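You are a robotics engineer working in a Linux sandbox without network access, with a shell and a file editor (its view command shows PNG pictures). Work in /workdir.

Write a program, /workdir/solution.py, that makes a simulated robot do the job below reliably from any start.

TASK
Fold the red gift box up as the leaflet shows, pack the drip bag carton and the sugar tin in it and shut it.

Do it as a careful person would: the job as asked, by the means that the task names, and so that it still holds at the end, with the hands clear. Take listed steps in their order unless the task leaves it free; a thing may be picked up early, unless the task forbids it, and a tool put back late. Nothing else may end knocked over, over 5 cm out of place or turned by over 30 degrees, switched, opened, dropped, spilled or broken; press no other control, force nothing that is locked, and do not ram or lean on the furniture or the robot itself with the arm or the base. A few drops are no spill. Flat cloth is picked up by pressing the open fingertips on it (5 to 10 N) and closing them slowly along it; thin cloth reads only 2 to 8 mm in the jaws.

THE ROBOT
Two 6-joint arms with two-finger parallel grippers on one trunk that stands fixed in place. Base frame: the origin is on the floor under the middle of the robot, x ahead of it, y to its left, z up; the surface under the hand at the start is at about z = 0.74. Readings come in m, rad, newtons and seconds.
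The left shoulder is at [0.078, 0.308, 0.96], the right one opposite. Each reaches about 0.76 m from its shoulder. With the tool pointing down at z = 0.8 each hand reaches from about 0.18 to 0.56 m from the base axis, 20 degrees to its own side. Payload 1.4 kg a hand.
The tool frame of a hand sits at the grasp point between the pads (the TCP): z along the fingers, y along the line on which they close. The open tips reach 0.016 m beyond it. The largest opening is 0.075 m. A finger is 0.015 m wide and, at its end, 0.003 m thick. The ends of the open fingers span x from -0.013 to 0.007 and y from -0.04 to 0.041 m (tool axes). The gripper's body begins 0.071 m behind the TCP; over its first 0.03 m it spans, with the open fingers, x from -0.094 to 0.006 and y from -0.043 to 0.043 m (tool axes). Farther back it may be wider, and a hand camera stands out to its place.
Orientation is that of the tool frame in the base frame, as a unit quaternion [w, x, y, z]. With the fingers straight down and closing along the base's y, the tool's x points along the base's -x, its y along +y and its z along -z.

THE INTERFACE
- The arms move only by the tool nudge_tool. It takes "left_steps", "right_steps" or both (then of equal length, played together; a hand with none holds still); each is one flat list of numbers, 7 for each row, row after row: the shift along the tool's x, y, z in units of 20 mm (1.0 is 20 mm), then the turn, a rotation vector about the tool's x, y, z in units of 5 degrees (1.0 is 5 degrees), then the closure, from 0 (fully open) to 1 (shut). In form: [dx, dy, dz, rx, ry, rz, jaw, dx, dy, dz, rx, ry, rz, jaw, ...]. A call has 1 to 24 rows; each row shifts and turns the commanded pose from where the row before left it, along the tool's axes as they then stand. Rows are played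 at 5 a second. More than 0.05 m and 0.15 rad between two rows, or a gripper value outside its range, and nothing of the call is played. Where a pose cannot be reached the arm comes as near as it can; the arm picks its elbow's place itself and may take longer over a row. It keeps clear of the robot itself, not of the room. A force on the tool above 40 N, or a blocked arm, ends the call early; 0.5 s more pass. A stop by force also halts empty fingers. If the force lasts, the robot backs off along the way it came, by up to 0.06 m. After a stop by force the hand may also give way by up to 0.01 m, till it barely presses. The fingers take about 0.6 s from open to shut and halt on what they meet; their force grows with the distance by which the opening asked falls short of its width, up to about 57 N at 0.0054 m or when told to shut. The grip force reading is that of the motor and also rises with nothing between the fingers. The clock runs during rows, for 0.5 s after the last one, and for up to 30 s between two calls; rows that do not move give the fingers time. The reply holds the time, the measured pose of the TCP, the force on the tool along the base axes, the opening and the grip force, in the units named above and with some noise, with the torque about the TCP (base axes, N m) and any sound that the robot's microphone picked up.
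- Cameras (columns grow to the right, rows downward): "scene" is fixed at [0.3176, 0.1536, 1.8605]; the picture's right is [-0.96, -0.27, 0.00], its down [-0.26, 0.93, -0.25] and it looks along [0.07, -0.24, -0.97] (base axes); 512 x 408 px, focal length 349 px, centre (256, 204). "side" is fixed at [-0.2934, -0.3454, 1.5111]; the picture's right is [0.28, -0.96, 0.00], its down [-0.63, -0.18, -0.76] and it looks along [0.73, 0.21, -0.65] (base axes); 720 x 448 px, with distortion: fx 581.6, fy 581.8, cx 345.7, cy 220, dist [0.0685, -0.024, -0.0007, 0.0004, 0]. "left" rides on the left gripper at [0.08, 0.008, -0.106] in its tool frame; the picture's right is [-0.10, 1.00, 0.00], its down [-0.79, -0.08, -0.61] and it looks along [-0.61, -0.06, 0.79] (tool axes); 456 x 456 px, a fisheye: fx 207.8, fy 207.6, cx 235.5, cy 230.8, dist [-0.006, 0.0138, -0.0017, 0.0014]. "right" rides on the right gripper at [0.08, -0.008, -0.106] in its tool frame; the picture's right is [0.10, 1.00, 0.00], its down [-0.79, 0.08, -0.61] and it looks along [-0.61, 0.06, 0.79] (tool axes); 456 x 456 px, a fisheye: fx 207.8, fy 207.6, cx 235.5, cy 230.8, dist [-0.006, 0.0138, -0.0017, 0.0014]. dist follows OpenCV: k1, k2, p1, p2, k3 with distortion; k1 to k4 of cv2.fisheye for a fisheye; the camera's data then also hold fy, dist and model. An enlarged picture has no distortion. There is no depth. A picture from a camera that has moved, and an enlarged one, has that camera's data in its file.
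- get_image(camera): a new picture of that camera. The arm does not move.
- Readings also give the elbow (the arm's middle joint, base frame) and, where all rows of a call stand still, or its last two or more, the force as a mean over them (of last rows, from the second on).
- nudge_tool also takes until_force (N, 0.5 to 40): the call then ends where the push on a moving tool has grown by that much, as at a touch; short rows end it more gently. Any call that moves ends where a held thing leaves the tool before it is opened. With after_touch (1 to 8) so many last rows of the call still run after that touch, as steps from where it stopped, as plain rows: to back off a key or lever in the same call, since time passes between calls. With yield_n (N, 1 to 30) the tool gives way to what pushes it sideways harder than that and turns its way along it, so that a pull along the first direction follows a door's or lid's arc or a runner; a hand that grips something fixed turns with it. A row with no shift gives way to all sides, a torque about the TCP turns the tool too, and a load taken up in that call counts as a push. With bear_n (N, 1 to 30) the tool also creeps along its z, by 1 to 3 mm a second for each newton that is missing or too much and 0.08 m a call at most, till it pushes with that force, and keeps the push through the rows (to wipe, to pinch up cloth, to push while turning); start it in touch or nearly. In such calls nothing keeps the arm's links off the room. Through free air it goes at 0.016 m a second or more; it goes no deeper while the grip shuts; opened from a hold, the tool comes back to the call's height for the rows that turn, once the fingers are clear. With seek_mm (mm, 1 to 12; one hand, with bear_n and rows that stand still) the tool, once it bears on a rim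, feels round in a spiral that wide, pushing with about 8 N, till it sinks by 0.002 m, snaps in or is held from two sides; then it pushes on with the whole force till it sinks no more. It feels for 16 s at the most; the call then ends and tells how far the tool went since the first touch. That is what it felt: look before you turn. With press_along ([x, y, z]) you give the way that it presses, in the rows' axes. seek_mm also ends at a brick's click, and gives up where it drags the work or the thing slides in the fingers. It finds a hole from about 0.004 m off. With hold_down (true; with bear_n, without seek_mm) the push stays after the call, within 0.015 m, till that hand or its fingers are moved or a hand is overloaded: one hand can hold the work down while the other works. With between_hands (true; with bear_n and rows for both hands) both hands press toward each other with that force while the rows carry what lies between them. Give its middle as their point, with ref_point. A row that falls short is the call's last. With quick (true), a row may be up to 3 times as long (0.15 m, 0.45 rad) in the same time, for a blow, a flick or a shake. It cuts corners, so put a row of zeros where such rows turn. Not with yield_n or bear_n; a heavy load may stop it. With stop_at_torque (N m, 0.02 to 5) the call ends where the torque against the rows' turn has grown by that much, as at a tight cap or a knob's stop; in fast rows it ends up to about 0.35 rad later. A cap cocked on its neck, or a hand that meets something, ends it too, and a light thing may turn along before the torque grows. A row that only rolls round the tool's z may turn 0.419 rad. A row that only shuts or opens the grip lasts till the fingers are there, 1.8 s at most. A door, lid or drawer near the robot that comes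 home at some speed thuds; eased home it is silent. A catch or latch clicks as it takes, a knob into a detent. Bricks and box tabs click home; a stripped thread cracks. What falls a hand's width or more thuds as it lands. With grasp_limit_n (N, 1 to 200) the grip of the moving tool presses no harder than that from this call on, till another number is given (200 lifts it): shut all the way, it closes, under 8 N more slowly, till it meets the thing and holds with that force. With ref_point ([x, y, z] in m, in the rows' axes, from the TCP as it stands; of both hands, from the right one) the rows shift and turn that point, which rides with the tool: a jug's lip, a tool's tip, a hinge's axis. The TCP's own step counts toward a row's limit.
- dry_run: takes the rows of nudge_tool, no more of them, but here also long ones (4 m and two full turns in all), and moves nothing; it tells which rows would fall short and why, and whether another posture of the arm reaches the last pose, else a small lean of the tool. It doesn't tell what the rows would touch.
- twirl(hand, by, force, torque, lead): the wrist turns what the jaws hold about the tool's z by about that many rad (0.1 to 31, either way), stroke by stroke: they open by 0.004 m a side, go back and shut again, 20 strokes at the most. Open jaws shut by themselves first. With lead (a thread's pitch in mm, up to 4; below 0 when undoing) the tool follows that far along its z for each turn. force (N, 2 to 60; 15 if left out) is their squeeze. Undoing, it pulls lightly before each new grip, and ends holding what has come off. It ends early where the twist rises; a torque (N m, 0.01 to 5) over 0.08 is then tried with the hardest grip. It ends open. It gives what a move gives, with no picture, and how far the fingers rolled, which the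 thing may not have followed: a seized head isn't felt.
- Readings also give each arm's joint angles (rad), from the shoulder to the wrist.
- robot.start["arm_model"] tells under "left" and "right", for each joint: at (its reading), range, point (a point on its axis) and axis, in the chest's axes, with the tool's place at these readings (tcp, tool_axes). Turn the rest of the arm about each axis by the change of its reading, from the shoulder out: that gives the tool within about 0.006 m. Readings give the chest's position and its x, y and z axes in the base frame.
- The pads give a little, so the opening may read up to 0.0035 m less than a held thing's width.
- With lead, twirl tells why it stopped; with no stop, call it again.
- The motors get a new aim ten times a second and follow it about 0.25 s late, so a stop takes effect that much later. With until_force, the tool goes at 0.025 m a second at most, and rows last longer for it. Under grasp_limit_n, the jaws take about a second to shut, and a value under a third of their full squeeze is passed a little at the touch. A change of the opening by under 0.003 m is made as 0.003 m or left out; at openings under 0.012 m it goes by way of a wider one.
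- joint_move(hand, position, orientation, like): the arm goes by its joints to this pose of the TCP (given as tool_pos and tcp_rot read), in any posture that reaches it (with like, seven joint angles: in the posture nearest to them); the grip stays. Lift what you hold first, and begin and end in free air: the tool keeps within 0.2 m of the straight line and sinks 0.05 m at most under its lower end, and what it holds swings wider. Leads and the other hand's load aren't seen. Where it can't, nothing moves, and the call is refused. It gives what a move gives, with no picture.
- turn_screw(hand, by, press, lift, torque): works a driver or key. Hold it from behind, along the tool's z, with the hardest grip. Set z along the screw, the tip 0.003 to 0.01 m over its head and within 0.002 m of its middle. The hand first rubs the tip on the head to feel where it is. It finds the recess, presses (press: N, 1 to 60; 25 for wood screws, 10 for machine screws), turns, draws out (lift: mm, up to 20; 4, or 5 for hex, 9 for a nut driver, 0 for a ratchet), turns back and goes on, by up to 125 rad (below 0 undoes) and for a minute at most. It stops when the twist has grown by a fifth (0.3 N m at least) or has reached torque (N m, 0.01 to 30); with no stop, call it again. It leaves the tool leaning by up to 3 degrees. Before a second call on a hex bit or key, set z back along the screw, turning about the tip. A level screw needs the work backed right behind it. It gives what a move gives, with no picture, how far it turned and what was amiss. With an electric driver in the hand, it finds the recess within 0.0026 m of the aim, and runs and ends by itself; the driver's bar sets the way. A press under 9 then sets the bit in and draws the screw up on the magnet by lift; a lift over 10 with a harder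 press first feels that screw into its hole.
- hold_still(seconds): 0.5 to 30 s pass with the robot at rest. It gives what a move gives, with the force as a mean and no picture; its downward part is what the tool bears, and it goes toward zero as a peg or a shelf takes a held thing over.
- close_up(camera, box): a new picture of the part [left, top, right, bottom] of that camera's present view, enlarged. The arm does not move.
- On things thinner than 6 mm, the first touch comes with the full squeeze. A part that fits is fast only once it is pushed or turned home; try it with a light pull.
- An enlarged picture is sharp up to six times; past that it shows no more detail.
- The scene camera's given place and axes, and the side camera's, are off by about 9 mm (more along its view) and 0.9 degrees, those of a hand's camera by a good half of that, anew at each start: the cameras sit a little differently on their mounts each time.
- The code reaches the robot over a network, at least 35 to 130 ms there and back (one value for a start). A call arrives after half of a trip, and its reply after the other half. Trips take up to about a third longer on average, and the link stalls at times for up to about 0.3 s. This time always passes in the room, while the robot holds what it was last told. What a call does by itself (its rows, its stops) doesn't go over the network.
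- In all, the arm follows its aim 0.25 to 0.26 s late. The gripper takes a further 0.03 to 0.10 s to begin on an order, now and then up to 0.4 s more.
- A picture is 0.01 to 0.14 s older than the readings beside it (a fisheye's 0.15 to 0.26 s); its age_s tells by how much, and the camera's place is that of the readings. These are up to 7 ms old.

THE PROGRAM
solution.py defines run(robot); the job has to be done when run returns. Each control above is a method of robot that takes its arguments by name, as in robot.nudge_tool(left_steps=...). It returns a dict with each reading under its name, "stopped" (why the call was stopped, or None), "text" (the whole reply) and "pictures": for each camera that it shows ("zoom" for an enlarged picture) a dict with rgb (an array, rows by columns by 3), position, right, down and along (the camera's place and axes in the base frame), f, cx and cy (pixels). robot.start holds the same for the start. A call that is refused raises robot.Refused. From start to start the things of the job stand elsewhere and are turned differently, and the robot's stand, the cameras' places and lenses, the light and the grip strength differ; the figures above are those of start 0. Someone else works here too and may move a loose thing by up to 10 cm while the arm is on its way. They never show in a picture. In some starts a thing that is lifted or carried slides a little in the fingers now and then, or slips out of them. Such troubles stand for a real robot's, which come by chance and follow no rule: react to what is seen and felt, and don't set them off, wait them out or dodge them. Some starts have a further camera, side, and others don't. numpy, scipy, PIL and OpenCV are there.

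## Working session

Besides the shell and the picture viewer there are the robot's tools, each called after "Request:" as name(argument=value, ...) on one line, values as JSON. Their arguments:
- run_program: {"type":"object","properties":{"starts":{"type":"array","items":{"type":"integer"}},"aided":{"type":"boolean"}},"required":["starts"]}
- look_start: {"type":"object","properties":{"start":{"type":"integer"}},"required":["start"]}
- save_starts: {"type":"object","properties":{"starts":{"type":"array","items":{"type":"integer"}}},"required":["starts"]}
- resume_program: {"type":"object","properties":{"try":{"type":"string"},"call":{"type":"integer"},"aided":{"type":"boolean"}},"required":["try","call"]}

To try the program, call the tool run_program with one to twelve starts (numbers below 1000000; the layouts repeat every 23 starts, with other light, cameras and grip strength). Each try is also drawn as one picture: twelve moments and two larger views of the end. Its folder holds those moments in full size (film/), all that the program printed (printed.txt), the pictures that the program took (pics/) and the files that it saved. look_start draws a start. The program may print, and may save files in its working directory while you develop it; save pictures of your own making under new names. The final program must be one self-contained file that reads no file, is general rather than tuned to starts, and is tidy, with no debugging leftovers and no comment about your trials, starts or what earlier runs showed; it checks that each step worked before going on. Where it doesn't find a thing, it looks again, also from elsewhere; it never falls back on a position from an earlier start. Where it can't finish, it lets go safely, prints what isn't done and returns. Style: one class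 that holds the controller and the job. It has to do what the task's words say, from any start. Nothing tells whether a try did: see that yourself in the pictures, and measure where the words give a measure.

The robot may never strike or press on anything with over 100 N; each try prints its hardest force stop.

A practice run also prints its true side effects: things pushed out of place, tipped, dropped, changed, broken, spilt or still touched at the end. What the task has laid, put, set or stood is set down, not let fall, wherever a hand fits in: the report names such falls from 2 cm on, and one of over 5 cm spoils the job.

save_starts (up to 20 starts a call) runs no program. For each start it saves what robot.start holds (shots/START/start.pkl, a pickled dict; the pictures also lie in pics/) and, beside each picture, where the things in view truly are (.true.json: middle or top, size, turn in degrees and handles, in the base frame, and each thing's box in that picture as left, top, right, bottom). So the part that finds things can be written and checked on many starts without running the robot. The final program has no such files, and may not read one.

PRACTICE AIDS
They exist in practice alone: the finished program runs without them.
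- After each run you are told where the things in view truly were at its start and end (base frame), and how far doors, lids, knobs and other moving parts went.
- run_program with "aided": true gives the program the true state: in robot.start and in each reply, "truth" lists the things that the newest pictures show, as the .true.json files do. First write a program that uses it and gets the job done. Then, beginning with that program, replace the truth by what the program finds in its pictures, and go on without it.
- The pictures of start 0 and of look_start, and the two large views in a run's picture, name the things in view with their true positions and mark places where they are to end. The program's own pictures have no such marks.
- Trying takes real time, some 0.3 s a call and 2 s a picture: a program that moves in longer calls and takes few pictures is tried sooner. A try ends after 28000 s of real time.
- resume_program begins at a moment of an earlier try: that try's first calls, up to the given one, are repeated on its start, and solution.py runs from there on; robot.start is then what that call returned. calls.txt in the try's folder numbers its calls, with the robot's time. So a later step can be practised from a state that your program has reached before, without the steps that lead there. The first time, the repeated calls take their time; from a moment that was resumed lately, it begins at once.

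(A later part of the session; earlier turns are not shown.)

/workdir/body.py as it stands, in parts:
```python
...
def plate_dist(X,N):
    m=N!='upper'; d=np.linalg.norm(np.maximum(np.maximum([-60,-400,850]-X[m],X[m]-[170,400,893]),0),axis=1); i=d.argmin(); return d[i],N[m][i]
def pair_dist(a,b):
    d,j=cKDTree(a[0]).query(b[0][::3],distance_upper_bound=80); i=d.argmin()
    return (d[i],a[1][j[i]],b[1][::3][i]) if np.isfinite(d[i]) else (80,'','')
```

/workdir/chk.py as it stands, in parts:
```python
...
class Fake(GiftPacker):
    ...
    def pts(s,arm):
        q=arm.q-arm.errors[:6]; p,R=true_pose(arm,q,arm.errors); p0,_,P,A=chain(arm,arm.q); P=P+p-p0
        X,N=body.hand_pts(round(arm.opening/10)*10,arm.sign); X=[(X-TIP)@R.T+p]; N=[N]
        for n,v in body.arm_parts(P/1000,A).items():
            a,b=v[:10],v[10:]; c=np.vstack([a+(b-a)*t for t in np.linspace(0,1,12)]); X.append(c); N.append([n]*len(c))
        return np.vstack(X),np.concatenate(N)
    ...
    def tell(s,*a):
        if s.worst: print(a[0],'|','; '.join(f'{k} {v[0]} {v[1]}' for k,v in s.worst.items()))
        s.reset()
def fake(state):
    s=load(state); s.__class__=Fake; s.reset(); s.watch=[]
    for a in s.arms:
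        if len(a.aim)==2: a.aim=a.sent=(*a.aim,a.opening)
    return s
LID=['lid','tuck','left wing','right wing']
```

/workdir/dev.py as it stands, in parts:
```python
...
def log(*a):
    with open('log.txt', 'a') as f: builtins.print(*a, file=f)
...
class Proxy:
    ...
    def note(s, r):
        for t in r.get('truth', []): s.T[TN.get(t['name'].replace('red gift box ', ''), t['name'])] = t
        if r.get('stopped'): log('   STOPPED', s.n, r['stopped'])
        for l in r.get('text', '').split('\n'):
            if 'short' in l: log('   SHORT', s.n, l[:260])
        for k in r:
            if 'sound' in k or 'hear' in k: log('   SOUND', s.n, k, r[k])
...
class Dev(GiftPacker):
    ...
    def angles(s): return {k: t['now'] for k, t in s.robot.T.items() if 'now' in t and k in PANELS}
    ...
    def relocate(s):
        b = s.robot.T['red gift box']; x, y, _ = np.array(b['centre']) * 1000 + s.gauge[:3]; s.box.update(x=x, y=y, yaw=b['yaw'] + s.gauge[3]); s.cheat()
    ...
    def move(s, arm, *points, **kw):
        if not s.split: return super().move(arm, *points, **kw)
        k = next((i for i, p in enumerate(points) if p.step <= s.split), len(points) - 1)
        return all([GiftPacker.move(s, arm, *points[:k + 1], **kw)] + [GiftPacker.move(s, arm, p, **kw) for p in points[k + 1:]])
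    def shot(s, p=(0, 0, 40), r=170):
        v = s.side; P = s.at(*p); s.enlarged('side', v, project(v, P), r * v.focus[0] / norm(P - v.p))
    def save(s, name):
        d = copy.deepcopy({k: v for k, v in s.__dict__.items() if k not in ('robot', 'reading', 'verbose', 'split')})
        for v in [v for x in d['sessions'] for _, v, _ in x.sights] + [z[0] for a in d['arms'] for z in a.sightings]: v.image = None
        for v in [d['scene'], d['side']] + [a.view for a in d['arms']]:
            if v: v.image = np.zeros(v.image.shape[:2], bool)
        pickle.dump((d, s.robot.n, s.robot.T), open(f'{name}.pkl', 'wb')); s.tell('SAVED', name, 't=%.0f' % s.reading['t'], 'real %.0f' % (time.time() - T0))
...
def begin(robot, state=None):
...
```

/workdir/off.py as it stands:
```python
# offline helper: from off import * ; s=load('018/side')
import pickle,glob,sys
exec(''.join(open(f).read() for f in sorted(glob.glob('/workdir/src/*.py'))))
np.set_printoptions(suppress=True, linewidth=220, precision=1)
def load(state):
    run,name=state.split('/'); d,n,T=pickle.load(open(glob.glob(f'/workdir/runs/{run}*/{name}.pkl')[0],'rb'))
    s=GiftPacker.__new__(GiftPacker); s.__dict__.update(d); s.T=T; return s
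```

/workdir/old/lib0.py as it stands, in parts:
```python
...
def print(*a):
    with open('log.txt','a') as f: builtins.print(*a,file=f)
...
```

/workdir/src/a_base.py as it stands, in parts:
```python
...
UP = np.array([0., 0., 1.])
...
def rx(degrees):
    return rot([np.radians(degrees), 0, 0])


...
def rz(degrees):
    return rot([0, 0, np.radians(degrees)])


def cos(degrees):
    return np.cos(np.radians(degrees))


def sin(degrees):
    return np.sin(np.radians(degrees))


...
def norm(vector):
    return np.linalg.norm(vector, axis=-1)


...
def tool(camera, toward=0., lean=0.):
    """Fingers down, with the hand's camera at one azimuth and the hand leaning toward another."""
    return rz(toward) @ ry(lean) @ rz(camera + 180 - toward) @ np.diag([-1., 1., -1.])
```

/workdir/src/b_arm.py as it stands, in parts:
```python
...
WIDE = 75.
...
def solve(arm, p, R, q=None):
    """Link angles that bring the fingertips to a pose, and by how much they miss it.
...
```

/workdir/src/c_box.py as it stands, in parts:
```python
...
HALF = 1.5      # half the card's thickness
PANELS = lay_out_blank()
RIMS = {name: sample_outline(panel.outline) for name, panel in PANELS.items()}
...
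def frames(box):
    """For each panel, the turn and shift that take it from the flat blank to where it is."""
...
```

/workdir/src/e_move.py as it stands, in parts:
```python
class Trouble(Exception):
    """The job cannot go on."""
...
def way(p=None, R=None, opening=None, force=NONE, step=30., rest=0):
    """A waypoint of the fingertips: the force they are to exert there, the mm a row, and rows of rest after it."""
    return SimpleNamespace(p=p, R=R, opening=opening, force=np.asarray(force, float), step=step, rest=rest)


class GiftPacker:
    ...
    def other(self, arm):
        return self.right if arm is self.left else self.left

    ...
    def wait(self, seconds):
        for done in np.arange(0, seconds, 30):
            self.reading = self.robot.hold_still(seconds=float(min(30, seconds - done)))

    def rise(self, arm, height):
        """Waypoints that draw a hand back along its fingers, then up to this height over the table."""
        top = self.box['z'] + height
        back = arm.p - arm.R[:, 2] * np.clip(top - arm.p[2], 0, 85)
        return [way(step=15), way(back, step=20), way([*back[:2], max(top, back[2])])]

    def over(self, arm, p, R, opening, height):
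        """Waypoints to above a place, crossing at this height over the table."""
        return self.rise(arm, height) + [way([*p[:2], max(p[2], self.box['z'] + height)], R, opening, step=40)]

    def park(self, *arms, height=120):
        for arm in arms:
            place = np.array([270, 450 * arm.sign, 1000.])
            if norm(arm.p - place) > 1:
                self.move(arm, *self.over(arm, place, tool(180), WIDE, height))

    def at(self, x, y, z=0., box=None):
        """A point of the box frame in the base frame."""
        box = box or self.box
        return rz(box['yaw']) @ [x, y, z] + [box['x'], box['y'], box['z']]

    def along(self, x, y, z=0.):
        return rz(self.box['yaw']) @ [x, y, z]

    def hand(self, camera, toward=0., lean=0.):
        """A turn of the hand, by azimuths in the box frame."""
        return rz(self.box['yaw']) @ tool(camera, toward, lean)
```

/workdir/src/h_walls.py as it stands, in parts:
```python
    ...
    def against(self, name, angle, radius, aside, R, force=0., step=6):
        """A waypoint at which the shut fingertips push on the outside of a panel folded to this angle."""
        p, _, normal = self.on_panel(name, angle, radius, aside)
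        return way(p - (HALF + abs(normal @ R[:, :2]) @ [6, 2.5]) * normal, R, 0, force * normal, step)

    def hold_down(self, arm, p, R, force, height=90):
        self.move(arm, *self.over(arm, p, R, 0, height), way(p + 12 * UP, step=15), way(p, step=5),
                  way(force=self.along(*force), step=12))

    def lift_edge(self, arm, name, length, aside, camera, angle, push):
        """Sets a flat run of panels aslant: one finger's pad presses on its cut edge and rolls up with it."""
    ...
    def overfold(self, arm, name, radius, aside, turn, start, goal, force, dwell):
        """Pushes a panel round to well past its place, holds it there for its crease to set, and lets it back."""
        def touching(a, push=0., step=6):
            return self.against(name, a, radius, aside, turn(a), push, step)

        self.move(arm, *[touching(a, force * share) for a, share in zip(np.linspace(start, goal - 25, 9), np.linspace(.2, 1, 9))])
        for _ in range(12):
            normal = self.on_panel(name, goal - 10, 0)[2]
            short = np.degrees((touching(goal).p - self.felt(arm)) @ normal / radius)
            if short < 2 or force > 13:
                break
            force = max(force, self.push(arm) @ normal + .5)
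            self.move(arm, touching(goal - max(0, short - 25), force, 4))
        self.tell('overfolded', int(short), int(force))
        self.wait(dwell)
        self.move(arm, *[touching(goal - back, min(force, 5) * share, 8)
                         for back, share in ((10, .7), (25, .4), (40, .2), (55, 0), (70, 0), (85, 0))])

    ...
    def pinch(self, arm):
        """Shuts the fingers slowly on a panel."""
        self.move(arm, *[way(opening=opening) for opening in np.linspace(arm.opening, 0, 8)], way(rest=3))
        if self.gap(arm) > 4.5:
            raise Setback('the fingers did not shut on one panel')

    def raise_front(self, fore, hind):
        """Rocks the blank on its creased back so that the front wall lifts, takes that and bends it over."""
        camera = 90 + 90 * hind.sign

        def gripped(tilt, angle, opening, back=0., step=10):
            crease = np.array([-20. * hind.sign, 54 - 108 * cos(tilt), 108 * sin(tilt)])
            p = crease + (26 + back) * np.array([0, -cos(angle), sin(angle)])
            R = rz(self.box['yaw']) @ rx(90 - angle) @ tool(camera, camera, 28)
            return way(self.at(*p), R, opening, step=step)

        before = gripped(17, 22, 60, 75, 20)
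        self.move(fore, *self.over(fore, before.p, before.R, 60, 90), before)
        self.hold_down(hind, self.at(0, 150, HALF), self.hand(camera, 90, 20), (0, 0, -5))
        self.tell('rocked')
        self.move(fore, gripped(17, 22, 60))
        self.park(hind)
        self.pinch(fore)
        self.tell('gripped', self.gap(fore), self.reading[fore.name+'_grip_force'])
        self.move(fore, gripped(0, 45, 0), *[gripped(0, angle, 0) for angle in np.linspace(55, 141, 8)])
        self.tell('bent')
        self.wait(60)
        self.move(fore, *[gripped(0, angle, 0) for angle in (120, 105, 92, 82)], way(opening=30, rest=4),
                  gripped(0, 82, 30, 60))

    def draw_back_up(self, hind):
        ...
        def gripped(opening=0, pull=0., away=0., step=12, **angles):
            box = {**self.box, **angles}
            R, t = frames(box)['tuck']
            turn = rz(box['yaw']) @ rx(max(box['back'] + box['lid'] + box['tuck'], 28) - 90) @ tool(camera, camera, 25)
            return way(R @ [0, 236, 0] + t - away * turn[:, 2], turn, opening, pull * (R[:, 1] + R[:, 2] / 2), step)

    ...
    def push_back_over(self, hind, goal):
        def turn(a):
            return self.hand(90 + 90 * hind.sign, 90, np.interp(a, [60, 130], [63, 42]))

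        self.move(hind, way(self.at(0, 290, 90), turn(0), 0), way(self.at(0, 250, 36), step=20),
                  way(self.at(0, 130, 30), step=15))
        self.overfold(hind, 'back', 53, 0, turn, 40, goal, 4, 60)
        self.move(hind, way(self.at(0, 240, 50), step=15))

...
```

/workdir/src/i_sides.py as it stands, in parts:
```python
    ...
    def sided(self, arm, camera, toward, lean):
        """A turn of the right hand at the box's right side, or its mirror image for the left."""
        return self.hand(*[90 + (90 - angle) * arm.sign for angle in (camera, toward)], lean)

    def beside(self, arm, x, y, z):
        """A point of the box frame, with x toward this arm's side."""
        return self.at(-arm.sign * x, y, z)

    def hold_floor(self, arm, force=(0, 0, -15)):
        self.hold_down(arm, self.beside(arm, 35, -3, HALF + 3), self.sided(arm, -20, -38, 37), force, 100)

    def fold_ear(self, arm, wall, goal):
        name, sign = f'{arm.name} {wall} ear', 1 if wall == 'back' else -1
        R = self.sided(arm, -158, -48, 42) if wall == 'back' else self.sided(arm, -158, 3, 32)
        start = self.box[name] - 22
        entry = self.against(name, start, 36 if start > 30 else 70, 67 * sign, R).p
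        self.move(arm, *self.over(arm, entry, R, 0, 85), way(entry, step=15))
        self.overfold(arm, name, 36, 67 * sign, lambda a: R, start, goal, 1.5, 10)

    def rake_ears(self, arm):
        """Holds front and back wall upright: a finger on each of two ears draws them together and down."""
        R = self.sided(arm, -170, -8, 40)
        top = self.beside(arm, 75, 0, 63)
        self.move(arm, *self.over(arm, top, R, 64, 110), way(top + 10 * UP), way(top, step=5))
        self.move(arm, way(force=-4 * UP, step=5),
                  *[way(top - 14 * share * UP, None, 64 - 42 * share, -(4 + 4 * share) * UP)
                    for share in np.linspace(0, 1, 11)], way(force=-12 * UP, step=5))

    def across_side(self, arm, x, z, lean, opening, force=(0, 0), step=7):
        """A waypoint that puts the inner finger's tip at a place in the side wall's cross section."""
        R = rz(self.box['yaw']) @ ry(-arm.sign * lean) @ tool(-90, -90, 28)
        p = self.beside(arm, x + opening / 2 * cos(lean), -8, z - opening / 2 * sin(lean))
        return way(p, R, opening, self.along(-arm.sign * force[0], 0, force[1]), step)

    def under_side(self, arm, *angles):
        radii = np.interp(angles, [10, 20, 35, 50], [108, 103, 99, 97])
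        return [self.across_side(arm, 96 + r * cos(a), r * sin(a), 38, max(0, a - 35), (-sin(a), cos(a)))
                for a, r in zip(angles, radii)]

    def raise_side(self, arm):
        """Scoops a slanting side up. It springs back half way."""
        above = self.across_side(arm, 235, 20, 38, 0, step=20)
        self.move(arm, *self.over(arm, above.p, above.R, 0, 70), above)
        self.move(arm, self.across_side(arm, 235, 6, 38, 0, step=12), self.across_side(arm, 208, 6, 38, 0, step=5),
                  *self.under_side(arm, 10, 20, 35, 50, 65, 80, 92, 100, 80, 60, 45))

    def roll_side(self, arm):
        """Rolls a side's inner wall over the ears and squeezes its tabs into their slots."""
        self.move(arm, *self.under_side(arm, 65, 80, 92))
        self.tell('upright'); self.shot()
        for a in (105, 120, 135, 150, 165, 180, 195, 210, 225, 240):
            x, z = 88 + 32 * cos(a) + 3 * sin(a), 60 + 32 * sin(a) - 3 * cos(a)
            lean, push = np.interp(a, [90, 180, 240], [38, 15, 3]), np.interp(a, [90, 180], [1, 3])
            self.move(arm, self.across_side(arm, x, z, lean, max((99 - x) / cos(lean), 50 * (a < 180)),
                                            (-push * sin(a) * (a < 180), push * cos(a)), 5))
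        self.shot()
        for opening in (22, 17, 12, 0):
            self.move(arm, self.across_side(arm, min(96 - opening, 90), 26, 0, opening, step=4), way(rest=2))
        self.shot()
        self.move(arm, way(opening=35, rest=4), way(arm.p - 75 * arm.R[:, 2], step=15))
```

View /workdir/m0.png

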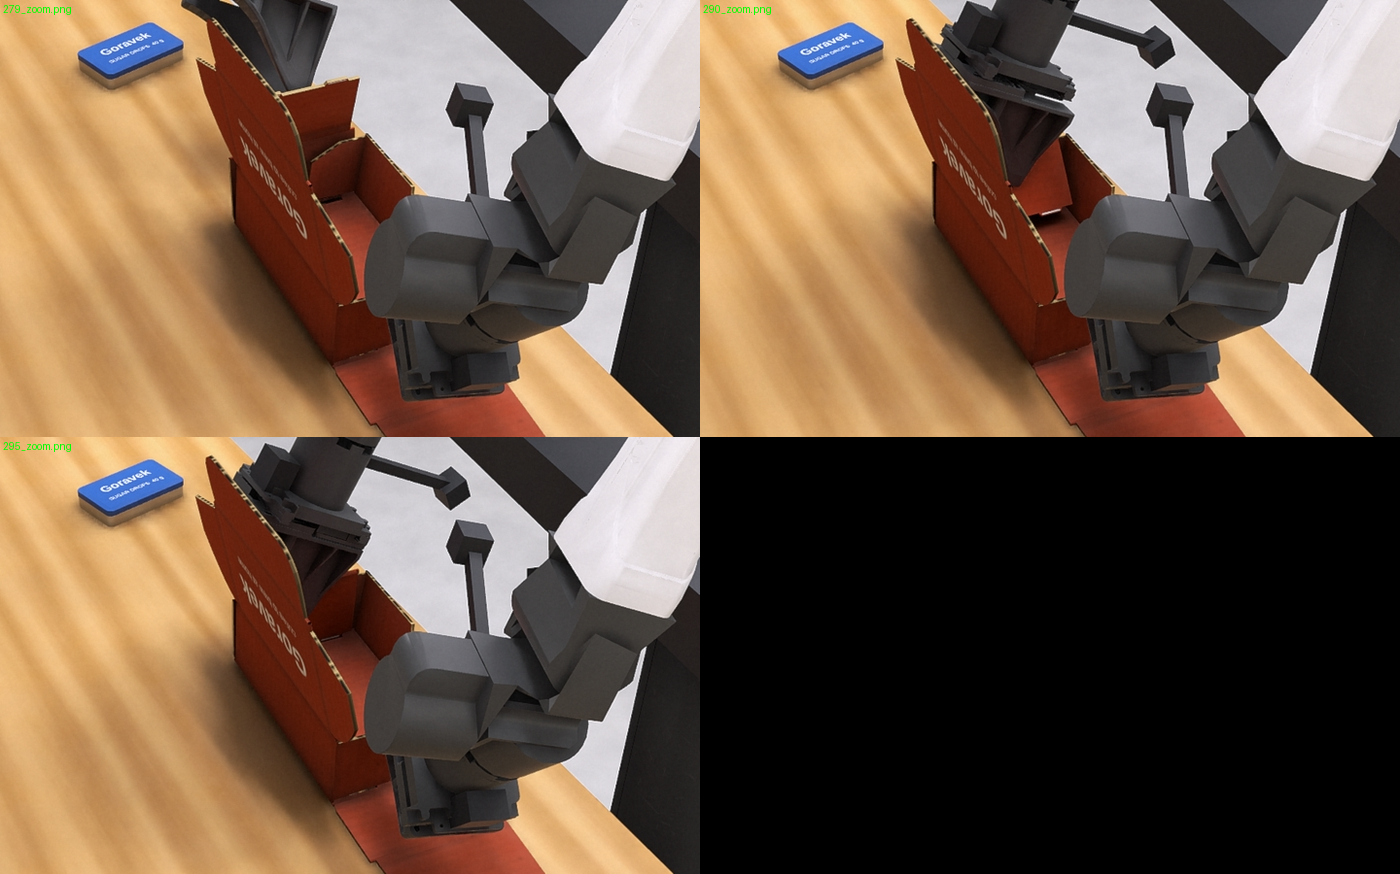

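```bash
cd /workdir && python - <<'E'
p='src/i_sides.py'; t=open(p).read()
a=t.index("        top = self.beside(arm, 75, 0, 63)"); b=t.index("    def across_side")
t=t[:a]+'''        top = self.beside(arm, 77, 0, 62)
        self.move(arm, *self.over(arm, top, R, WIDE, 110))
        for last in (42, 48):
            self.move(arm, way(top + 15 * UP, step=10), way(opening=WIDE, rest=3), way(top, step=5), way(force=-12 * UP, step=5))
            self.move(arm, *[way(top - 7 * share * UP, None, WIDE + (last - WIDE) * share, -(12 + 4 * share) * UP)
                             for share in np.linspace(0, 1, 9)])

'''+t[b:]
t=t.replace("""    def under_side(self, arm, *angles):
        radii = np.interp(angles, [10, 20, 35, 50], [108, 103, 99, 97])""","""    def under_side(self, arm, *angles, inset=0):
        radii = np.interp(angles, [10, 20, 35, 50], [108, 103, 99, 97]) - inset""")
t=t[:t.index("    def roll_side")]+'''    def roll_side(self, arm):
        """Rolls a side's inner wall over the ears and squeezes its tabs into their slots."""
        def rolled(a, radius, push, draw=0):
            x, z = 93 + radius * cos(a) + 2 * sin(a), 59 + radius * sin(a) - 2 * cos(a)
            lean = np.interp(a, [90, 180, 240], [38, 15, 3])
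            return self.across_side(arm, x, z, lean, max((99 - x) / cos(lean), 50 * (a < 180)),
                                    ((draw * cos(a) - push * sin(a)) * (a < 180), push * cos(a) + draw * sin(a)), 5)

        self.move(arm, *self.under_side(arm, 35), *self.under_side(arm, 35, 50, 65, 80, 92, inset=13))
        for a, push in ((105, 2), (120, 3), (135, 3), (150, 4), (165, 4), (180, 5), (195, 5), (210, 6), (220, 7)):
            self.move(arm, rolled(a, 25, push))
        self.wait(20)
        self.save('top')
        for a, radius in ((225, 32), (235, 38), (245, 38)):
            self.move(arm, rolled(a, radius, 5, 3))
        self.shot()
        for opening in (20, 15):
            self.move(arm, self.across_side(arm, min(96 - opening, 90), 26, 0, opening, (0, -3), 4), way(rest=2))
        self.move(arm, self.across_side(arm, 90, 26, 0, 0, (0, -3), 4), way(rest=5), grasp_limit_n=12)
        self.move(arm, self.across_side(arm, 90, 16, 0, 0, (0, -14), 4), way(rest=2))
        self.shot()
        self.move(arm, way(opening=14, force=-3 * UP, rest=4))
        self.move(arm, way(opening=35, rest=4), grasp_limit_n=200)
        self.move(arm, way(arm.p - 75 * arm.R[:, 2], step=15))
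'''
open(p,'w').write(t)
p='dev.py'; t=open(p).read()
t=t.replace("            if 'short' in l: log('   SHORT', s.n, l[:260])","            if 'short' in l: log('   SHORT', s.n, l[:260])\n            if re.search('click|thud|sound|heard|crack', l): log('   HEARD', s.n, l[:160])")
open(p,'w').write(t)
E
./mk - <<'E'
def main(robot):
    s=begin(robot,'044/raised'); L,F=s.left,s.right
    s.verbose=True
    s.rake_ears(L); s.relocate(); s.save('raked')
    s.roll_side(F); s.save('rolled')
E
```

```text
(no output)
```

Request:
resume_program(try="044_start1", call=224, aided=true)

```text
start 1: the program ran to its end; ended at 795 s after 29 calls; force stops 0; side effects: gift box left front ear is still touched; gift box left back ear is still touched; picture: runs/045_start1/film.png
truly, at the start (base frame, m): red gift box middle [0.446, -0.007, 0.747], turned -59.0 degrees; drip bag carton middle [0.507, 0.315, 0.754], turned -146.0 degrees; red gift box inside top [0.45, -0.005, 0.748], turned -59.0 degrees; sugar tin middle [0.461, -0.354, 0.754], turned -160.0 degrees; red gift box left inner wall middle [0.348, 0.154, 0.747], turned to 0.0 degrees (shut 90.0, open 0.0); red gift box left wall top middle [0.365, 0.127, 0.747], turned to 0.0 degrees (shut 90.0, open 0.0)
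truly, at the end (base frame, m): red gift box middle [0.42, 0.002, 0.747], turned -88.0 degrees; drip bag carton middle [0.507, 0.26, 0.754], turned -136.0 degrees; red gift box inside top [0.424, 0.002, 0.749], turned -88.0 degrees; sugar tin middle [0.461, -0.354, 0.754], turned -160.0 degrees; red gift box left front ear middle [0.38, 0.087, 0.779], turned to 97.0 degrees (shut 90.0, open 0.0); red gift box left back ear middle [0.446, 0.098, 0.774], turned to 77.0 degrees (shut 90.0, open 0.0); red gift box left outer wall middle [0.415, 0.125, 0.747], turned to 0.3 degrees (shut 90.0, open 0.0); red gift box right wall top middle [0.423, -0.09, 0.809], turned to 47.7 degrees (shut 90.0, open 0.0); red gift box right front ear middle [0.387, -0.09, 0.78], turned to 89.1 degrees (shut 90.0, open 0.0); red gift box left wall top middle [0.414, 0.157, 0.747], turned to 0.0 degrees (shut 90.0, open 0.0); red gift box right inner wall middle [0.423, -0.072, 0.787], turned to 100.0 degrees (shut 90.0, open 0.0); red gift box right outer wall middle [0.423, -0.092, 0.777], turned to 88.5 degrees (shut 90.0, open 0.0); red gift box left inner wall middle [0.413, 0.19, 0.747], turned to 0.0 degrees (shut 90.0, open 0.0); red gift box left lid wing middle [0.479, 0.108, 0.857], turned to 1.0 degrees (shut 90.0, open 0.0); red gift box right back ear middle [0.453, -0.086, 0.775], turned to 91.8 degrees (shut 90.0, open 0.0); red gift box front wall middle [0.36, 0.0, 0.776], turned to 78.0 degrees (shut 90.0, open 0.0)
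truly, parts that move: red gift box left inner wall turns from 90 (shut) to 0 (open) degrees: 0 at the start, 0 to 0 on the way, 0 at the end; red gift box left wall top turns from 90 (shut) to 0 (open) degrees: 0 at the start, 0 to 0 on the way, 0 at the end; red gift box front wall turns from 90 (shut) to 0 (open) degrees: 73.6 at the start, 72.2 to 78 on the way, 78 at the end; red gift box right inner wall turns from 90 (shut) to 0 (open) degrees: 8.7 at the start, 8.7 to 115.9 on the way, 100 at the end; red gift box left outer wall turns from 90 (shut) to 0 (open) degrees: 0.1 at the start, 0 to 0.5 on the way, 0.3 at the end; red gift box left front ear turns from 90 (shut) to 0 (open) degrees: -1.1 at the start, -1.1 to 159.2 on the way, 97 at the end; red gift box back wall turns from 90 (shut) to 0 (open) degrees: 65.9 at the start, 65.9 to 66.4 on the way, 66.3 at the end; red gift box right wall top turns from 90 (shut) to 0 (open) degrees: 6.9 at the start, 6.9 to 63.4 on the way, 47.7 at the end
```

```bash
cd /workdir && ./L
```

```text
[226] l [-77 0 110] e[-3 0 0] F[1 0 -1] o73 dbox [0 0 0 -1 0] 
[227] l [-77 0 62] e[-11 -15 -20] F[1 0 -10] o73 dbox [2 11 0 2 0] LBE=82 LFE=98 RO=43
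[228] l [-77 0 55] e[-13 -8 -17] F[1 0 -14] o42 dbox [1 11 0 2 0] LBE=81 LFE=95
[229] l [-77 0 62] e[-14 -14 -21] F[2 1 -10] o75 dbox [1 14 0 1 0] LBE=75
[230] l [-77 0 55] e[-15 -9 -18] F[2 1 -14] o48 
[230] SAVED raked t=743 real 153 dbox [0 0 0 0 0] 
[231] r [116 -8 66] e[-1 2 3] F[-1 0 -1] o57 RI=12 RO=87 RT=12
[232] r [109 -8 70] e[1 1 3] F[-3 1 -2] o50 RI=14 RT=15
[233] r [104 -8 69] e[1 0 1] F[-4 1 -3] o49 RI=22 RT=22 RW=-1
[234] r [99 -8 67] e[2 0 0] F[-3 1 -3] o50 RI=25 RT=31 RW=-2
[235] r [95 -8 64] e[2 1 0] F[-3 1 -4] o50 RI=26 RO=89 RT=44 RW=-5
[236] r [93 -8 59] e[2 1 2] F[-2 1 -5] o50 RT=53
[237] r [83 -8 57] e[3 1 4] F[-2 2 -8] o32 LBE=76 RI=31 RT=60 RW=-2
[238] r [84 -8 51] e[2 1 6] F[-2 2 -9] o32 RFE=98 RI=39 RO=90 RT=63
[239] r [85 -8 46] e[-6 3 6] F[0 1 -7] o30 RBE=101 RI=59 RT=58
[240] r [86 -8 43] e[-6 3 7] F[0 1 -8] o26 RBE=104 RFE=97 RI=72 RT=55
[241] SAVED top t=777 real 199 front=74 RBE=94 RFE=95 RI=82 RT=52
[242] r [84 -8 36] e[-5 1 1] F[1 0 -5] o29 RI=91 RT=50
[243] r [84 -8 28] e[-6 2 5] F[0 1 -7] o29 RBE=95 RFE=94 RI=96 RT=48
[244] r [87 -8 25] e[-6 3 7] F[0 1 -8] o25 RBE=94 RFE=92 RI=106 RT=45
[246] r [86 -8 26] e[-5 1 6] F[0 1 -2] o22 front=75 LBE=77 RFE=90 RI=111
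[247] r [88 -8 26] e[-3 3 6] F[0 1 -2] o18 RBE=93 RFE=89 RI=116
[248] r [90 -8 26] e[-5 3 6] F[1 1 -2] o19 front=76 RI=114 RT=46
[249] r [90 -8 16] e[-6 3 9] F[0 2 -4] o18 front=77 RBE=92 RT=50
[251] r [90 -8 16] e[-6 2 9] F[0 2 -7] o18 
[252] r [90 -8 16] e[-5 3 6] F[0 0 -2] o35 LFE=96 RI=108 RT=48
[253] r [90 -43 82] e[0 -3 -2] F[0 0 0] o35 RI=100 RO=88
[253] SAVED rolled t=795 real 233 
```

```bash
cd /workdir && cat >> chk.py <<'E'
def panel_pts(box,names):
    out={}
    for n in names:
        o=PANELS[n].outline; x,y=np.meshgrid(np.arange(o[:,0].min(),o[:,0].max(),4),np.arange(o[:,1].min(),o[:,1].max(),4))
        g=np.array([[a,b,0] for a,b in zip(x.ravel(),y.ravel()) if cv2.pointPolygonTest(o,(float(a),float(b)),False)>=0]+list(RIMS[n][0])); R,t=frames(box)[n]; out[n]=g@R.T+t
    return cKDTree(np.vstack(list(out.values())))
def pose(s,arm,p,R,opening=0):
    arm.q,m=solve(arm,p,R); arm.p,arm.R,arm.opening=p,R,opening
    lim=np.minimum(arm.q-arm.errors[:6]-arm.low,arm.high-arm.q+arm.errors[:6])[[0,3,4,5]].min()
    return (np.degrees(lim) if m<2 else -m)
def gaps(s,arm,tree,skip=0):
    X,N=me=s.pts(arm); far=norm(X-arm.p)>skip
    return round(tree.query(X[far])[0].min()), round((X[norm(X-arm.p)>25,2]-s.box['z']).min()), round(body.pair_dist(me,s.pts(s.other(arm)))[0]), round(body.plate_dist(X,N)[0])
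E
cat > t.py <<'E'
from chk import *
s=fake('043/turned'); L,F=s.left,s.right
s.box.update({'front':92,'back':88,'lid':-33}); s.hold_floor(L)
T=panel_pts(s.box,LID); 
res=[]
for cam in range(-180,-40,20):
  for tow in (-30,-15,0,15,30):
    for lean in (45,52,60,67):
      w=[]
      for p in ((120,105,20),(122,60,16),(76,66,30),(76,54,30)):
        m=pose(s,F,s.at(*p),s.hand(cam,tow,lean)); w.append((m,*gaps(s,F,T)) if m>0 else (m,0,0,0,0))
      w=np.array(w); res.append(((cam,tow,lean),w[:2].min(0),w[2:].min(0)))
for k in (1,2):
  for r in sorted(res,key=lambda r:-min(r[k]*[2,1,2,1,1]))[:6]: print(r[0],r[k])
  print()
E
python t.py
```

```text
(-80, 0, 60) [ 28.7  41.   22.   80.  189. ]
(-100, -15, 60) [ 32.8  38.   21.   80.  158. ]
(-80, -15, 60) [ 33.3  37.   21.   80.  167. ]
(-120, -30, 60) [ 42.1  34.   20.   80.  135. ]
(-100, -30, 60) [ 42.8  34.   21.   80.  139. ]
(-100, 0, 52) [ 36.7  33.   20.   80.  185. ]

(-120, -30, 67) [ 32.6  14.   24.   80.  127. ]
(-100, -15, 67) [ 30.2  11.   24.   80.  150. ]
(-140, -30, 60) [ 37.5  10.   11.   80.  135. ]
(-100, 0, 67) [ 22.4   9.   10.   80.  180. ]
(-120, -30, 60) [ 47.2   8.   34.   80.  127. ]
(-180, 0, 52) [ 14.2   7.    5.   80.  231. ]
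```

```bash
cd /workdir && python - <<'E'
p='src/i_sides.py'; t=open(p).read()
a=t.index("    def fold_ear"); b=t.index("    def across_side")
t=t[:a]+'''    def reach(self, arm, p, R, opening=0, height=85):
        """Waypoints that bring the fingertips to a place, at last along the fingers."""
        before = p - 80 * R[:, 2]
        return self.over(arm, before, R, opening, height) + [way(before), way(p, step=15)]

    def fold_ear(self, arm, wall, goal):
        name, sign = f'{arm.name} {wall} ear', 1 if wall == 'back' else -1

        def turn(a):
            if wall == 'front':
                return self.sided(arm, -158, 3, 32)
            return self.sided(arm, *[np.interp(a, [0, 80], ends) for ends in ((-100, -158), (0, -48), (55, 42))])

        self.move(arm, *self.reach(arm, self.beside(arm, 118, 112 * sign, 16), turn(0)),
                  way(self.beside(arm, 122, 65 * sign, 14), step=10))
        self.overfold(arm, name, 36, 67 * sign, turn, -5, goal, 1.5, 5)

    def nudge_back(self, arm):
        """Pushes the back wall in as far as its ears let it."""
        behind = self.beside(arm, 83, 78, 25)
        self.move(arm, *self.reach(arm, behind, self.sided(arm, -100, -5, 65)),
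                  way(self.beside(arm, 83, 60, 25), force=self.along(0, -4), step=5, rest=2), way(step=2), way(behind, step=4))

'''+t[b:]
open(p,'w').write(t)
E
cat > t.py <<'E'
from chk import *
s=fake('043/turned'); L,F=s.left,s.right; s.watch=LID+['back']
s.box.update({'front':92,'back':86,'lid':-33})
s.move(L,*s.reach(L,s.at(-35,-53,26),s.hand(180,180,35),40)); s.pinch(L); s.move(L,way(force=-14*UP)); s.tell('hold')
s.fold_ear(F,'front',155); s.tell('e1'); s.fold_ear(F,'back',155); s.tell('e2')
s.nudge_back(F); s.tell('nudge'); s.lift_edge(F,'right outer',123,-40,-90,28,7); s.tell('lift'); s.raise_side(F); s.tell('raise')
s.save=lambda n:0
s.roll_side(F); s.tell('roll')
E
python t.py
```

```text
nudge | r hits back -9 f0+1[83, 60, 25]
```

```bash
cd /workdir && ./mk - <<'E'
def main(robot):
    s=begin(robot,'043/turned'); L,F=s.left,s.right; s.relocate()
    s.move(L,*s.reach(L,s.at(-35,-55,26),s.hand(180,180,35),40)); s.pinch(L); s.move(L,way(s.at(-35,-53,26),rz(s.box['yaw'])@rx(-4)@tool(180,180,35),force=-16*UP,step=8)); s.tell('hold'); s.relocate()
    s.fold_ear(F,'front',148); s.tell('e1'); s.fold_ear(F,'back',155); s.tell('e2'); s.relocate()
    s.nudge_back(F); s.tell('nudge'); s.relocate(); s.lift_edge(F,'right outer',123,-40,-90,28,7); s.tell('lift'); s.relocate(); s.raise_side(F); s.tell('raise'); s.relocate(); s.save('raised')
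    s.verbose=True
    s.roll_side(F); s.save('rolled')
E
```

```text
(no output)
```

Request:
resume_program(try="043_start1", call=170, aided=true)

```text
start 1: the program ran to its end; ended at 716 s after 60 calls; force stops 0; side effects: gift box front is still touched; picture: runs/046_start1/film.png
truly, at the start (base frame, m): red gift box middle [0.446, -0.007, 0.747], turned -59.0 degrees; drip bag carton middle [0.507, 0.315, 0.754], turned -146.0 degrees; red gift box inside top [0.45, -0.005, 0.748], turned -59.0 degrees; sugar tin middle [0.461, -0.354, 0.754], turned -160.0 degrees; red gift box left inner wall middle [0.348, 0.154, 0.747], turned to 0.0 degrees (shut 90.0, open 0.0); red gift box left wall top middle [0.365, 0.127, 0.747], turned to 0.0 degrees (shut 90.0, open 0.0)
truly, at the end (base frame, m): red gift box middle [0.42, 0.013, 0.747], turned -87.0 degrees; drip bag carton middle [0.502, 0.268, 0.754], turned -131.0 degrees; red gift box inside top [0.424, 0.013, 0.748], turned -87.0 degrees; sugar tin middle [0.461, -0.354, 0.754], turned -160.0 degrees; red gift box front wall middle [0.367, 0.01, 0.776], turned to 92.6 degrees (shut 90.0, open 0.0); red gift box right front ear middle [0.38, -0.102, 0.774], turned to 15.6 degrees (shut 90.0, open 0.0); red gift box left front ear middle [0.361, 0.123, 0.775], turned to -1.1 degrees (shut 90.0, open 0.0); red gift box left outer wall middle [0.413, 0.136, 0.747], turned to 0.9 degrees (shut 90.0, open 0.0); red gift box right outer wall middle [0.426, -0.11, 0.747], turned to -0.0 degrees (shut 90.0, open 0.0); red gift box back wall middle [0.479, 0.016, 0.776], turned to 80.8 degrees (shut 90.0, open 0.0); red gift box right wall top middle [0.428, -0.143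, 0.748], turned to 23.5 degrees (shut 90.0, open 0.0); red gift box left wall top middle [0.412, 0.168, 0.748], turned to -0.0 degrees (shut 90.0, open 0.0); red gift box right inner wall middle [0.43, -0.17, 0.764], turned to 7.7 degrees (shut 90.0, open 0.0); red gift box left back ear middle [0.488, 0.125, 0.772], turned to -39.9 degrees (shut 90.0, open 0.0); red gift box right back ear middle [0.499, -0.091, 0.772], turned to -40.9 degrees (shut 90.0, open 0.0); red gift box right lid wing middle [0.524, -0.086, 0.845], turned to 0.0 degrees (shut 90.0, open 0.0)
truly, parts that move: red gift box left inner wall turns from 90 (shut) to 0 (open) degrees: 0 at the start, 0 to 0 on the way, 0 at the end; red gift box left wall top turns from 90 (shut) to 0 (open) degrees: 0 at the start, 0 to 0 on the way, -0 at the end; red gift box tuck flap turns from 90 (shut) to 0 (open) degrees: 0 at the start, -4.2 to 12.7 on the way, -1.3 at the end; red gift box left lid wing turns from 90 (shut) to 0 (open) degrees: 0 at the start, 0 to 1.3 on the way, 1.2 at the end; red gift box left front ear turns from 90 (shut) to 0 (open) degrees: 0 at the start, -6.7 to 0 on the way, -1.1 at the end; red gift box front wall turns from 90 (shut) to 0 (open) degrees: -0 at the start, -0 to 139.7 on the way, 92.6 at the end; red gift box back wall turns from 90 (shut) to 0 (open) degrees: -0 at the start, -0.4 to 160.1 on the way, 80.8 at the end; red gift box lid turns from 90 (shut) to 0 (open) degrees: 0 at the start, -59.7 to 23.8 on the way, -32.1 at the end
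```

```bash
cd /workdir && ./L
```

```text
[173] hold dbox [-1 2 0 0 0] back=85 front=94
[178] overfolded -39 7 dbox [-9 4 0 2 0] RFE=50
[180] e1 dbox [-10 7 0 3 0] RFE=48
[186] overfolded -13 1 RFE=26
[188] e2 RFE=22
[192] nudge dbox [-1 5 3 1 4] back=62 front=97 LO=1 RBE=-41
[203] lift dbox [0 0 0 0 0] back=81 front=93 LBE=-40 RI=7 RT=8
[207] raise dbox [1 -1 0 -1 0] RT=24
[207] SAVED raised t=664 real 648 dbox [0 0 0 0 0] 
[208] r [116 -8 66] e[-5 1 1] F[0 0 0] o57 
[209] r [109 -8 70] e[-6 -1 4] F[-1 1 -1] o50 
[210] r [104 -8 69] e[-9 -5 1] F[0 0 0] o50 
[211] r [99 -8 67] e[-4 -7 -3] F[-1 0 -1] o50 
[212] r [95 -8 64] e[-1 -15 -12] F[0 0 0] o50 
[213] r [93 -8 59] e[4 -15 -14] F[0 0 0] o50 
[214] r [84 -8 57] e[14 -16 -18] F[0 0 0] o32 RFE=20
[215] r [84 -8 51] e[12 -15 -16] F[0 0 0] o32 
[216] r [85 -8 46] e[12 -15 -16] F[0 0 -1] o29 RFE=16
[217] r [86 -8 43] e[12 -15 -17] F[0 -1 0] o26 RFE=15
[218] SAVED top t=698 real 718 
[219] r [84 -8 36] e[11 -13 -16] F[0 -1 0] o29 RFE=13
[220] r [84 -8 28] e[10 -10 -13] F[0 -1 -1] o29 RFE=11
[221] r [87 -8 25] e[8 -9 -12] F[0 -1 -1] o24 
[223] r [86 -8 26] e[4 -3 -5] F[0 -1 2] o21 RFE=20
[224] r [89 -8 26] e[5 -2 -6] F[0 -1 3] o14 
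[225] r [90 -8 26] e[2 -3 -4] F[0 -1 2] o0 
[226] r [90 -8 16] e[8 -3 -11] F[0 -2 6] o0 RFE=16
[228] r [90 -8 16] e[8 -5 -12] F[1 -2 3] o14 RFE=12
[229] r [90 -8 16] e[6 -2 -9] F[1 -2 5] o35 RFE=16
[230] r [90 -43 82] e[1 -4 -1] F[0 0 -1] o35 
[230] SAVED rolled t=716 real 765 
```

```bash
cd /workdir && cat >> dev.py <<'E'
def need(s, name, lo, hi):
    v = s.angles()[name]
    if not lo <= v <= hi: s.shot(); raise Trouble(f'{name}={v}')
E
./mk - <<'E'
def main(robot):
    s=begin(robot,'043/turned'); L,F=s.left,s.right; s.relocate()
    s.hold_floor(L)
    s.fold_ear(F,'front',148); s.tell('e1'); need(s,'right front ear',80,105); s.fold_ear(F,'back',155); s.tell('e2'); s.relocate(); need(s,'right back ear',75,105)
    s.nudge_back(F); s.tell('nudge'); s.relocate(); s.lift_edge(F,'right outer',123,-40,-90,28,7); s.tell('lift'); s.relocate(); s.raise_side(F); s.tell('raise'); s.relocate(); need(s,'right outer',30,70)
    s.move(L,*s.reach(L,s.at(-35,-56,26),s.hand(180,180,35),40,100)); s.pinch(L); s.move(L,way(s.at(-35,-54,26),force=-16*UP,step=8)); s.tell('hold'); s.relocate()
    s.save('raised')
    s.verbose=True
    s.roll_side(F); s.save('rolled')
E
```

```text
(no output)
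```

Request:
resume_program(try="043_start1", call=170, aided=true)

```text
start 1: the program ran to its end; ended at 722 s after 60 calls; force stops 0; side effects: gift box front is still touched; picture: runs/047_start1/film.png
truly, at the start (base frame, m): red gift box middle [0.446, -0.007, 0.747], turned -59.0 degrees; drip bag carton middle [0.507, 0.315, 0.754], turned -146.0 degrees; red gift box inside top [0.45, -0.005, 0.748], turned -59.0 degrees; sugar tin middle [0.461, -0.354, 0.754], turned -160.0 degrees; red gift box left inner wall middle [0.348, 0.154, 0.747], turned to 0.0 degrees (shut 90.0, open 0.0); red gift box left wall top middle [0.365, 0.127, 0.747], turned to 0.0 degrees (shut 90.0, open 0.0)
truly, at the end (base frame, m): red gift box middle [0.406, 0.003, 0.747], turned -90.0 degrees; drip bag carton middle [0.502, 0.268, 0.754], turned -131.0 degrees; red gift box inside top [0.41, 0.003, 0.748], turned -90.0 degrees; sugar tin middle [0.461, -0.354, 0.754], turned -160.0 degrees; red gift box front wall middle [0.352, 0.003, 0.776], turned to 89.7 degrees (shut 90.0, open 0.0); red gift box right inner wall middle [0.406, -0.097, 0.806], turned to 56.6 degrees (shut 90.0, open 0.0); red gift box left front ear middle [0.352, 0.117, 0.775], turned to -1.0 degrees (shut 90.0, open 0.0); red gift box right front ear middle [0.376, -0.087, 0.775], turned to 88.9 degrees (shut 90.0, open 0.0); red gift box right wall top middle [0.406, -0.126, 0.796], turned to 58.1 degrees (shut 90.0, open 0.0); red gift box right outer wall middle [0.406, -0.109, 0.77], turned to 51.0 degrees (shut 90.0, open 0.0); red gift box left outer wall middle [0.406, 0.126, 0.747], turned to 0.0 degrees (shut 90.0, open 0.0); red gift box right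 back ear middle [0.437, -0.087, 0.775], turned to 89.0 degrees (shut 90.0, open 0.0); red gift box back wall middle [0.461, 0.003, 0.776], turned to 88.4 degrees (shut 90.0, open 0.0); red gift box left wall top middle [0.407, 0.159, 0.747], turned to -0.0 degrees (shut 90.0, open 0.0); red gift box right lid wing middle [0.491, -0.101, 0.85], turned to 0.0 degrees (shut 90.0, open 0.0); red gift box left back ear middle [0.477, 0.11, 0.774], turned to -43.0 degrees (shut 90.0, open 0.0)
truly, parts that move: red gift box left inner wall turns from 90 (shut) to 0 (open) degrees: 0 at the start, 0 to 0 on the way, -0 at the end; red gift box left wall top turns from 90 (shut) to 0 (open) degrees: 0 at the start, 0 to 0 on the way, -0 at the end; red gift box left front ear turns from 90 (shut) to 0 (open) degrees: -1.1 at the start, -1.1 to -1 on the way, -1 at the end; red gift box front wall turns from 90 (shut) to 0 (open) degrees: 83.3 at the start, 73.1 to 90.3 on the way, 89.7 at the end; red gift box left outer wall turns from 90 (shut) to 0 (open) degrees: 0.1 at the start, 0 to 0.1 on the way, 0 at the end; red gift box left lid wing turns from 90 (shut) to 0 (open) degrees: 1.2 at the start, 1.2 to 1.2 on the way, 1.2 at the end; red gift box left back ear turns from 90 (shut) to 0 (open) degrees: -43.2 at the start, -43.2 to -43 on the way, -43 at the end; red gift box back wall turns from 90 (shut) to 0 (open) degrees: 86.3 at the start, 81.2 to 92.5 on the way, 88.4 at the end
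```

```bash
cd /workdir && ./L
```

```text
[176] overfolded -7 1 dbox [0 0 0 0 0] front=76 RFE=153
[178] e1 RFE=90
[184] overfolded -4 1 back=81 RBE=155
[186] e2 front=73 RBE=91 RFE=72
[189] nudge dbox [0 -2 0 -1 0] back=92
[200] lift dbox [0 0 0 0 0] RI=8 RT=7
[204] raise RFE=89 RI=10 RO=42 RT=10
[207] hold dbox [-1 1 0 1 0] back=88 front=90
[207] SAVED raised t=670 real 171 dbox [0 0 0 0 0] 
[208] r [116 -8 66] e[-6 2 3] F[1 -1 2] o57 RO=89 RT=12
[209] r [109 -8 70] e[-4 0 3] F[-1 -1 1] o50 RFE=90 RI=13 RO=90 RT=15
[210] r [104 -8 69] e[-3 1 3] F[-2 -1 0] o50 RI=18 RT=22
[211] r [99 -8 67] e[-3 -1 0] F[-1 0 0] o50 RI=23 RT=32
[212] r [95 -8 64] e[-3 0 -1] F[-1 -1 -1] o50 RT=49
[213] r [93 -8 59] e[-2 0 -1] F[0 -1 -2] o50 RT=63
[214] r [84 -8 57] e[0 -1 -4] F[1 -1 -2] o32 RI=21 RO=88 RT=87
[215] r [84 -8 51] e[-1 -5 -5] F[1 0 -3] o32 RBE=90 RT=98
[216] r [85 -8 46] e[-4 -5 -3] F[1 0 -4] o29 RI=30
[217] r [86 -8 43] e[-4 -4 -2] F[0 0 -4] o26 RI=40
[218] SAVED top t=704 real 235 
[219] r [84 -8 36] e[-4 -6 -6] F[1 -1 -2] o29 RI=47
[220] r [84 -8 28] e[-4 -7 -7] F[1 -1 -1] o29 RI=54
[221] r [87 -8 25] e[-4 -7 -5] F[1 0 -3] o24 RI=62 RO=89
[223] r [86 -8 26] e[-4 -8 -6] F[1 1 2] o22 dbox [0 0 0 0 1] RI=70 RT=92
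[224] r [89 -8 26] e[-2 -7 -5] F[1 0 2] o16 dbox [0 0 0 0 0] RI=95 RT=75
[225] r [90 -8 26] e[-3 -7 -5] F[1 0 2] o16 
[226] r [90 -8 16] e[-3 -6 0] F[1 2 -1] o16 RI=97
[228] r [90 -8 16] e[-4 -6 0] F[1 1 -4] o16 RT=74
[229] r [90 -8 16] e[-4 -3 -1] F[1 0 1] o35 RI=85 RT=76
[230] r [90 -43 82] e[0 -3 -2] F[0 0 0] o35 RFE=89 RI=57 RO=51 RT=58
[230] SAVED rolled t=722 real 273 
```

```bash
cd /workdir && python - <<'E'
p='src/h_walls.py'; t=open(p).read()
t=t.replace("force > 13:","force > 23:")
t=t.replace("""        self.move(fore, gripped(0, 45, 0), *[gripped(0, angle, 0) for angle in np.linspace(55, 141, 8)])
        self.tell('bent')
        self.wait(60)
        self.move(fore, *[gripped(0, angle, 0) for angle in (120, 105, 92, 82)], way(opening=30, rest=4),
                  gripped(0, 82, 30, 60))
""","""        self.move(fore, *[gripped(0, angle, 0) for angle in np.linspace(45, 125, 7)])
        self.wait(4)
        self.move(fore, *[gripped(0, angle, 0) for angle in (105, 85, 72)], way(opening=30, rest=4),
                  gripped(0, 72, 30, 60))

    def push_front_over(self, fore, hind, goal):
        camera, aside = 90 + 90 * hind.sign, -22 * hind.sign

        def turn(a):
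            return self.hand(camera, -90, np.interp(a, [60, 130], [48, 25]))

        self.move(fore, *self.reach(fore, self.against('front', 40, 48, aside, turn(0)).p, turn(0)))
        self.hold_down(hind, self.at(aside, 36, HALF), self.hand(camera, 90, 30), (0, 0, -18))
        self.overfold(fore, 'front', 48, aside, turn, 50, goal, 4, 8)
""")
t=t.replace("turn, 40, goal, 4, 60)","turn, 40, goal, 4, 8)")
open(p,'w').write(t)
p='src/i_sides.py'; t=open(p).read()
a=t.index("    def reach"); b=t.index("    def fold_ear"); c=t.index("    def across_side")
reach=t[a:b]
t=t[:a]+'''    def ear_turn(self, arm, wall, angle=0):
        if wall == 'front':
            return self.sided(arm, -158, 3, 32)
        return self.sided(arm, *[np.interp(angle, [0, 80], ends) for ends in ((-100, -158), (-5, -48), (63, 42))])

    def fold_ear(self, arm, wall, goal):
        sign = 1 if wall == 'back' else -1
        self.move(arm, *self.reach(arm, self.beside(arm, 115, 112 * sign, 18), self.ear_turn(arm, wall)),
                  way(self.beside(arm, 119, 65 * sign, 16), step=12))
        self.overfold(arm, f'{arm.name} {wall} ear', 36, 69 * sign, lambda a: self.ear_turn(arm, wall, a), -5, goal, 1.5, 5)

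    def nudge_wall(self, arm, wall):
        """Pushes the front or back wall in as far as its ears let it."""
        sign = 1 if wall == 'back' else -1
        outside = self.beside(arm, 80, 80 * sign, 25)
        self.move(arm, *self.reach(arm, outside, self.ear_turn(arm, wall)),
                  way(outside + self.along(0, -19 * sign), force=self.along(0, -3 * sign), step=5, rest=2), way(outside, step=3))

'''+t[c:]
t=t[:t.index("        self.move(arm, *self.under_side(arm, 35), *")]+'''        self.move(arm, *self.under_side(arm, 35), *self.under_side(arm, 35, 50, 65, 80, 92, inset=13))
        self.move(arm, *[rolled(a, 25, np.interp(a, [105, 220], [2, 6])) for a in np.linspace(105, 220, 9)])
        self.wait(8)
        self.tell('top')
        self.move(arm, *[rolled(a, radius, 4, 2) for a, radius in ((225, 32), (235, 36), (245, 36))])
'''
open(p,'w').write(t)
p='src/e_move.py'; t=open(p).read()
t=t.replace("    def park(",reach+"    def park(")
open(p,'w').write(t)
E
cat > t.py <<'E'
from chk import *
s=fake('043/front'); L,F=s.left,s.right; s.watch=['front']; s.box['front']=72
s.push_front_over(F,L,160); s.tell('front')
s.move(L,*s.rise(L,120),way(s.at(0,220,120))); s.box['front']=95
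s.hold_down(F,s.at(0,-12,HALF),s.hand(180,-90,25),(0,0,-22)); s.tell('hold')
s=fake('043/turned'); L,F=s.left,s.right; s.watch=LID
s.box.update({'front':92,'back':86,'lid':-33})
for A,B in ((F,L),(L,F)):
    s.move(B,*s.rise(B,110),way(s.beside(B,190,-20,120))); s.hold_floor(A); s.tell('hold')
    for w in ('back','front'): s.fold_ear(B,w,155); s.tell(w)
for w in ('front','back'): s.nudge_wall(F,w); s.tell('nudge')
E
python t.py
```

```text
overfolded | r hits front -12 f0-1[-22, -64, 47]
front | r hits front -12 f0-1[-22, -64, 47]
hold | r hits front -14 f1-1[0, -12, 6]
overfolded | l hands 18 cam/plate[-62, 33, 16]
overfolded | r hands 18 cam/plate[62, 33, 16]
```

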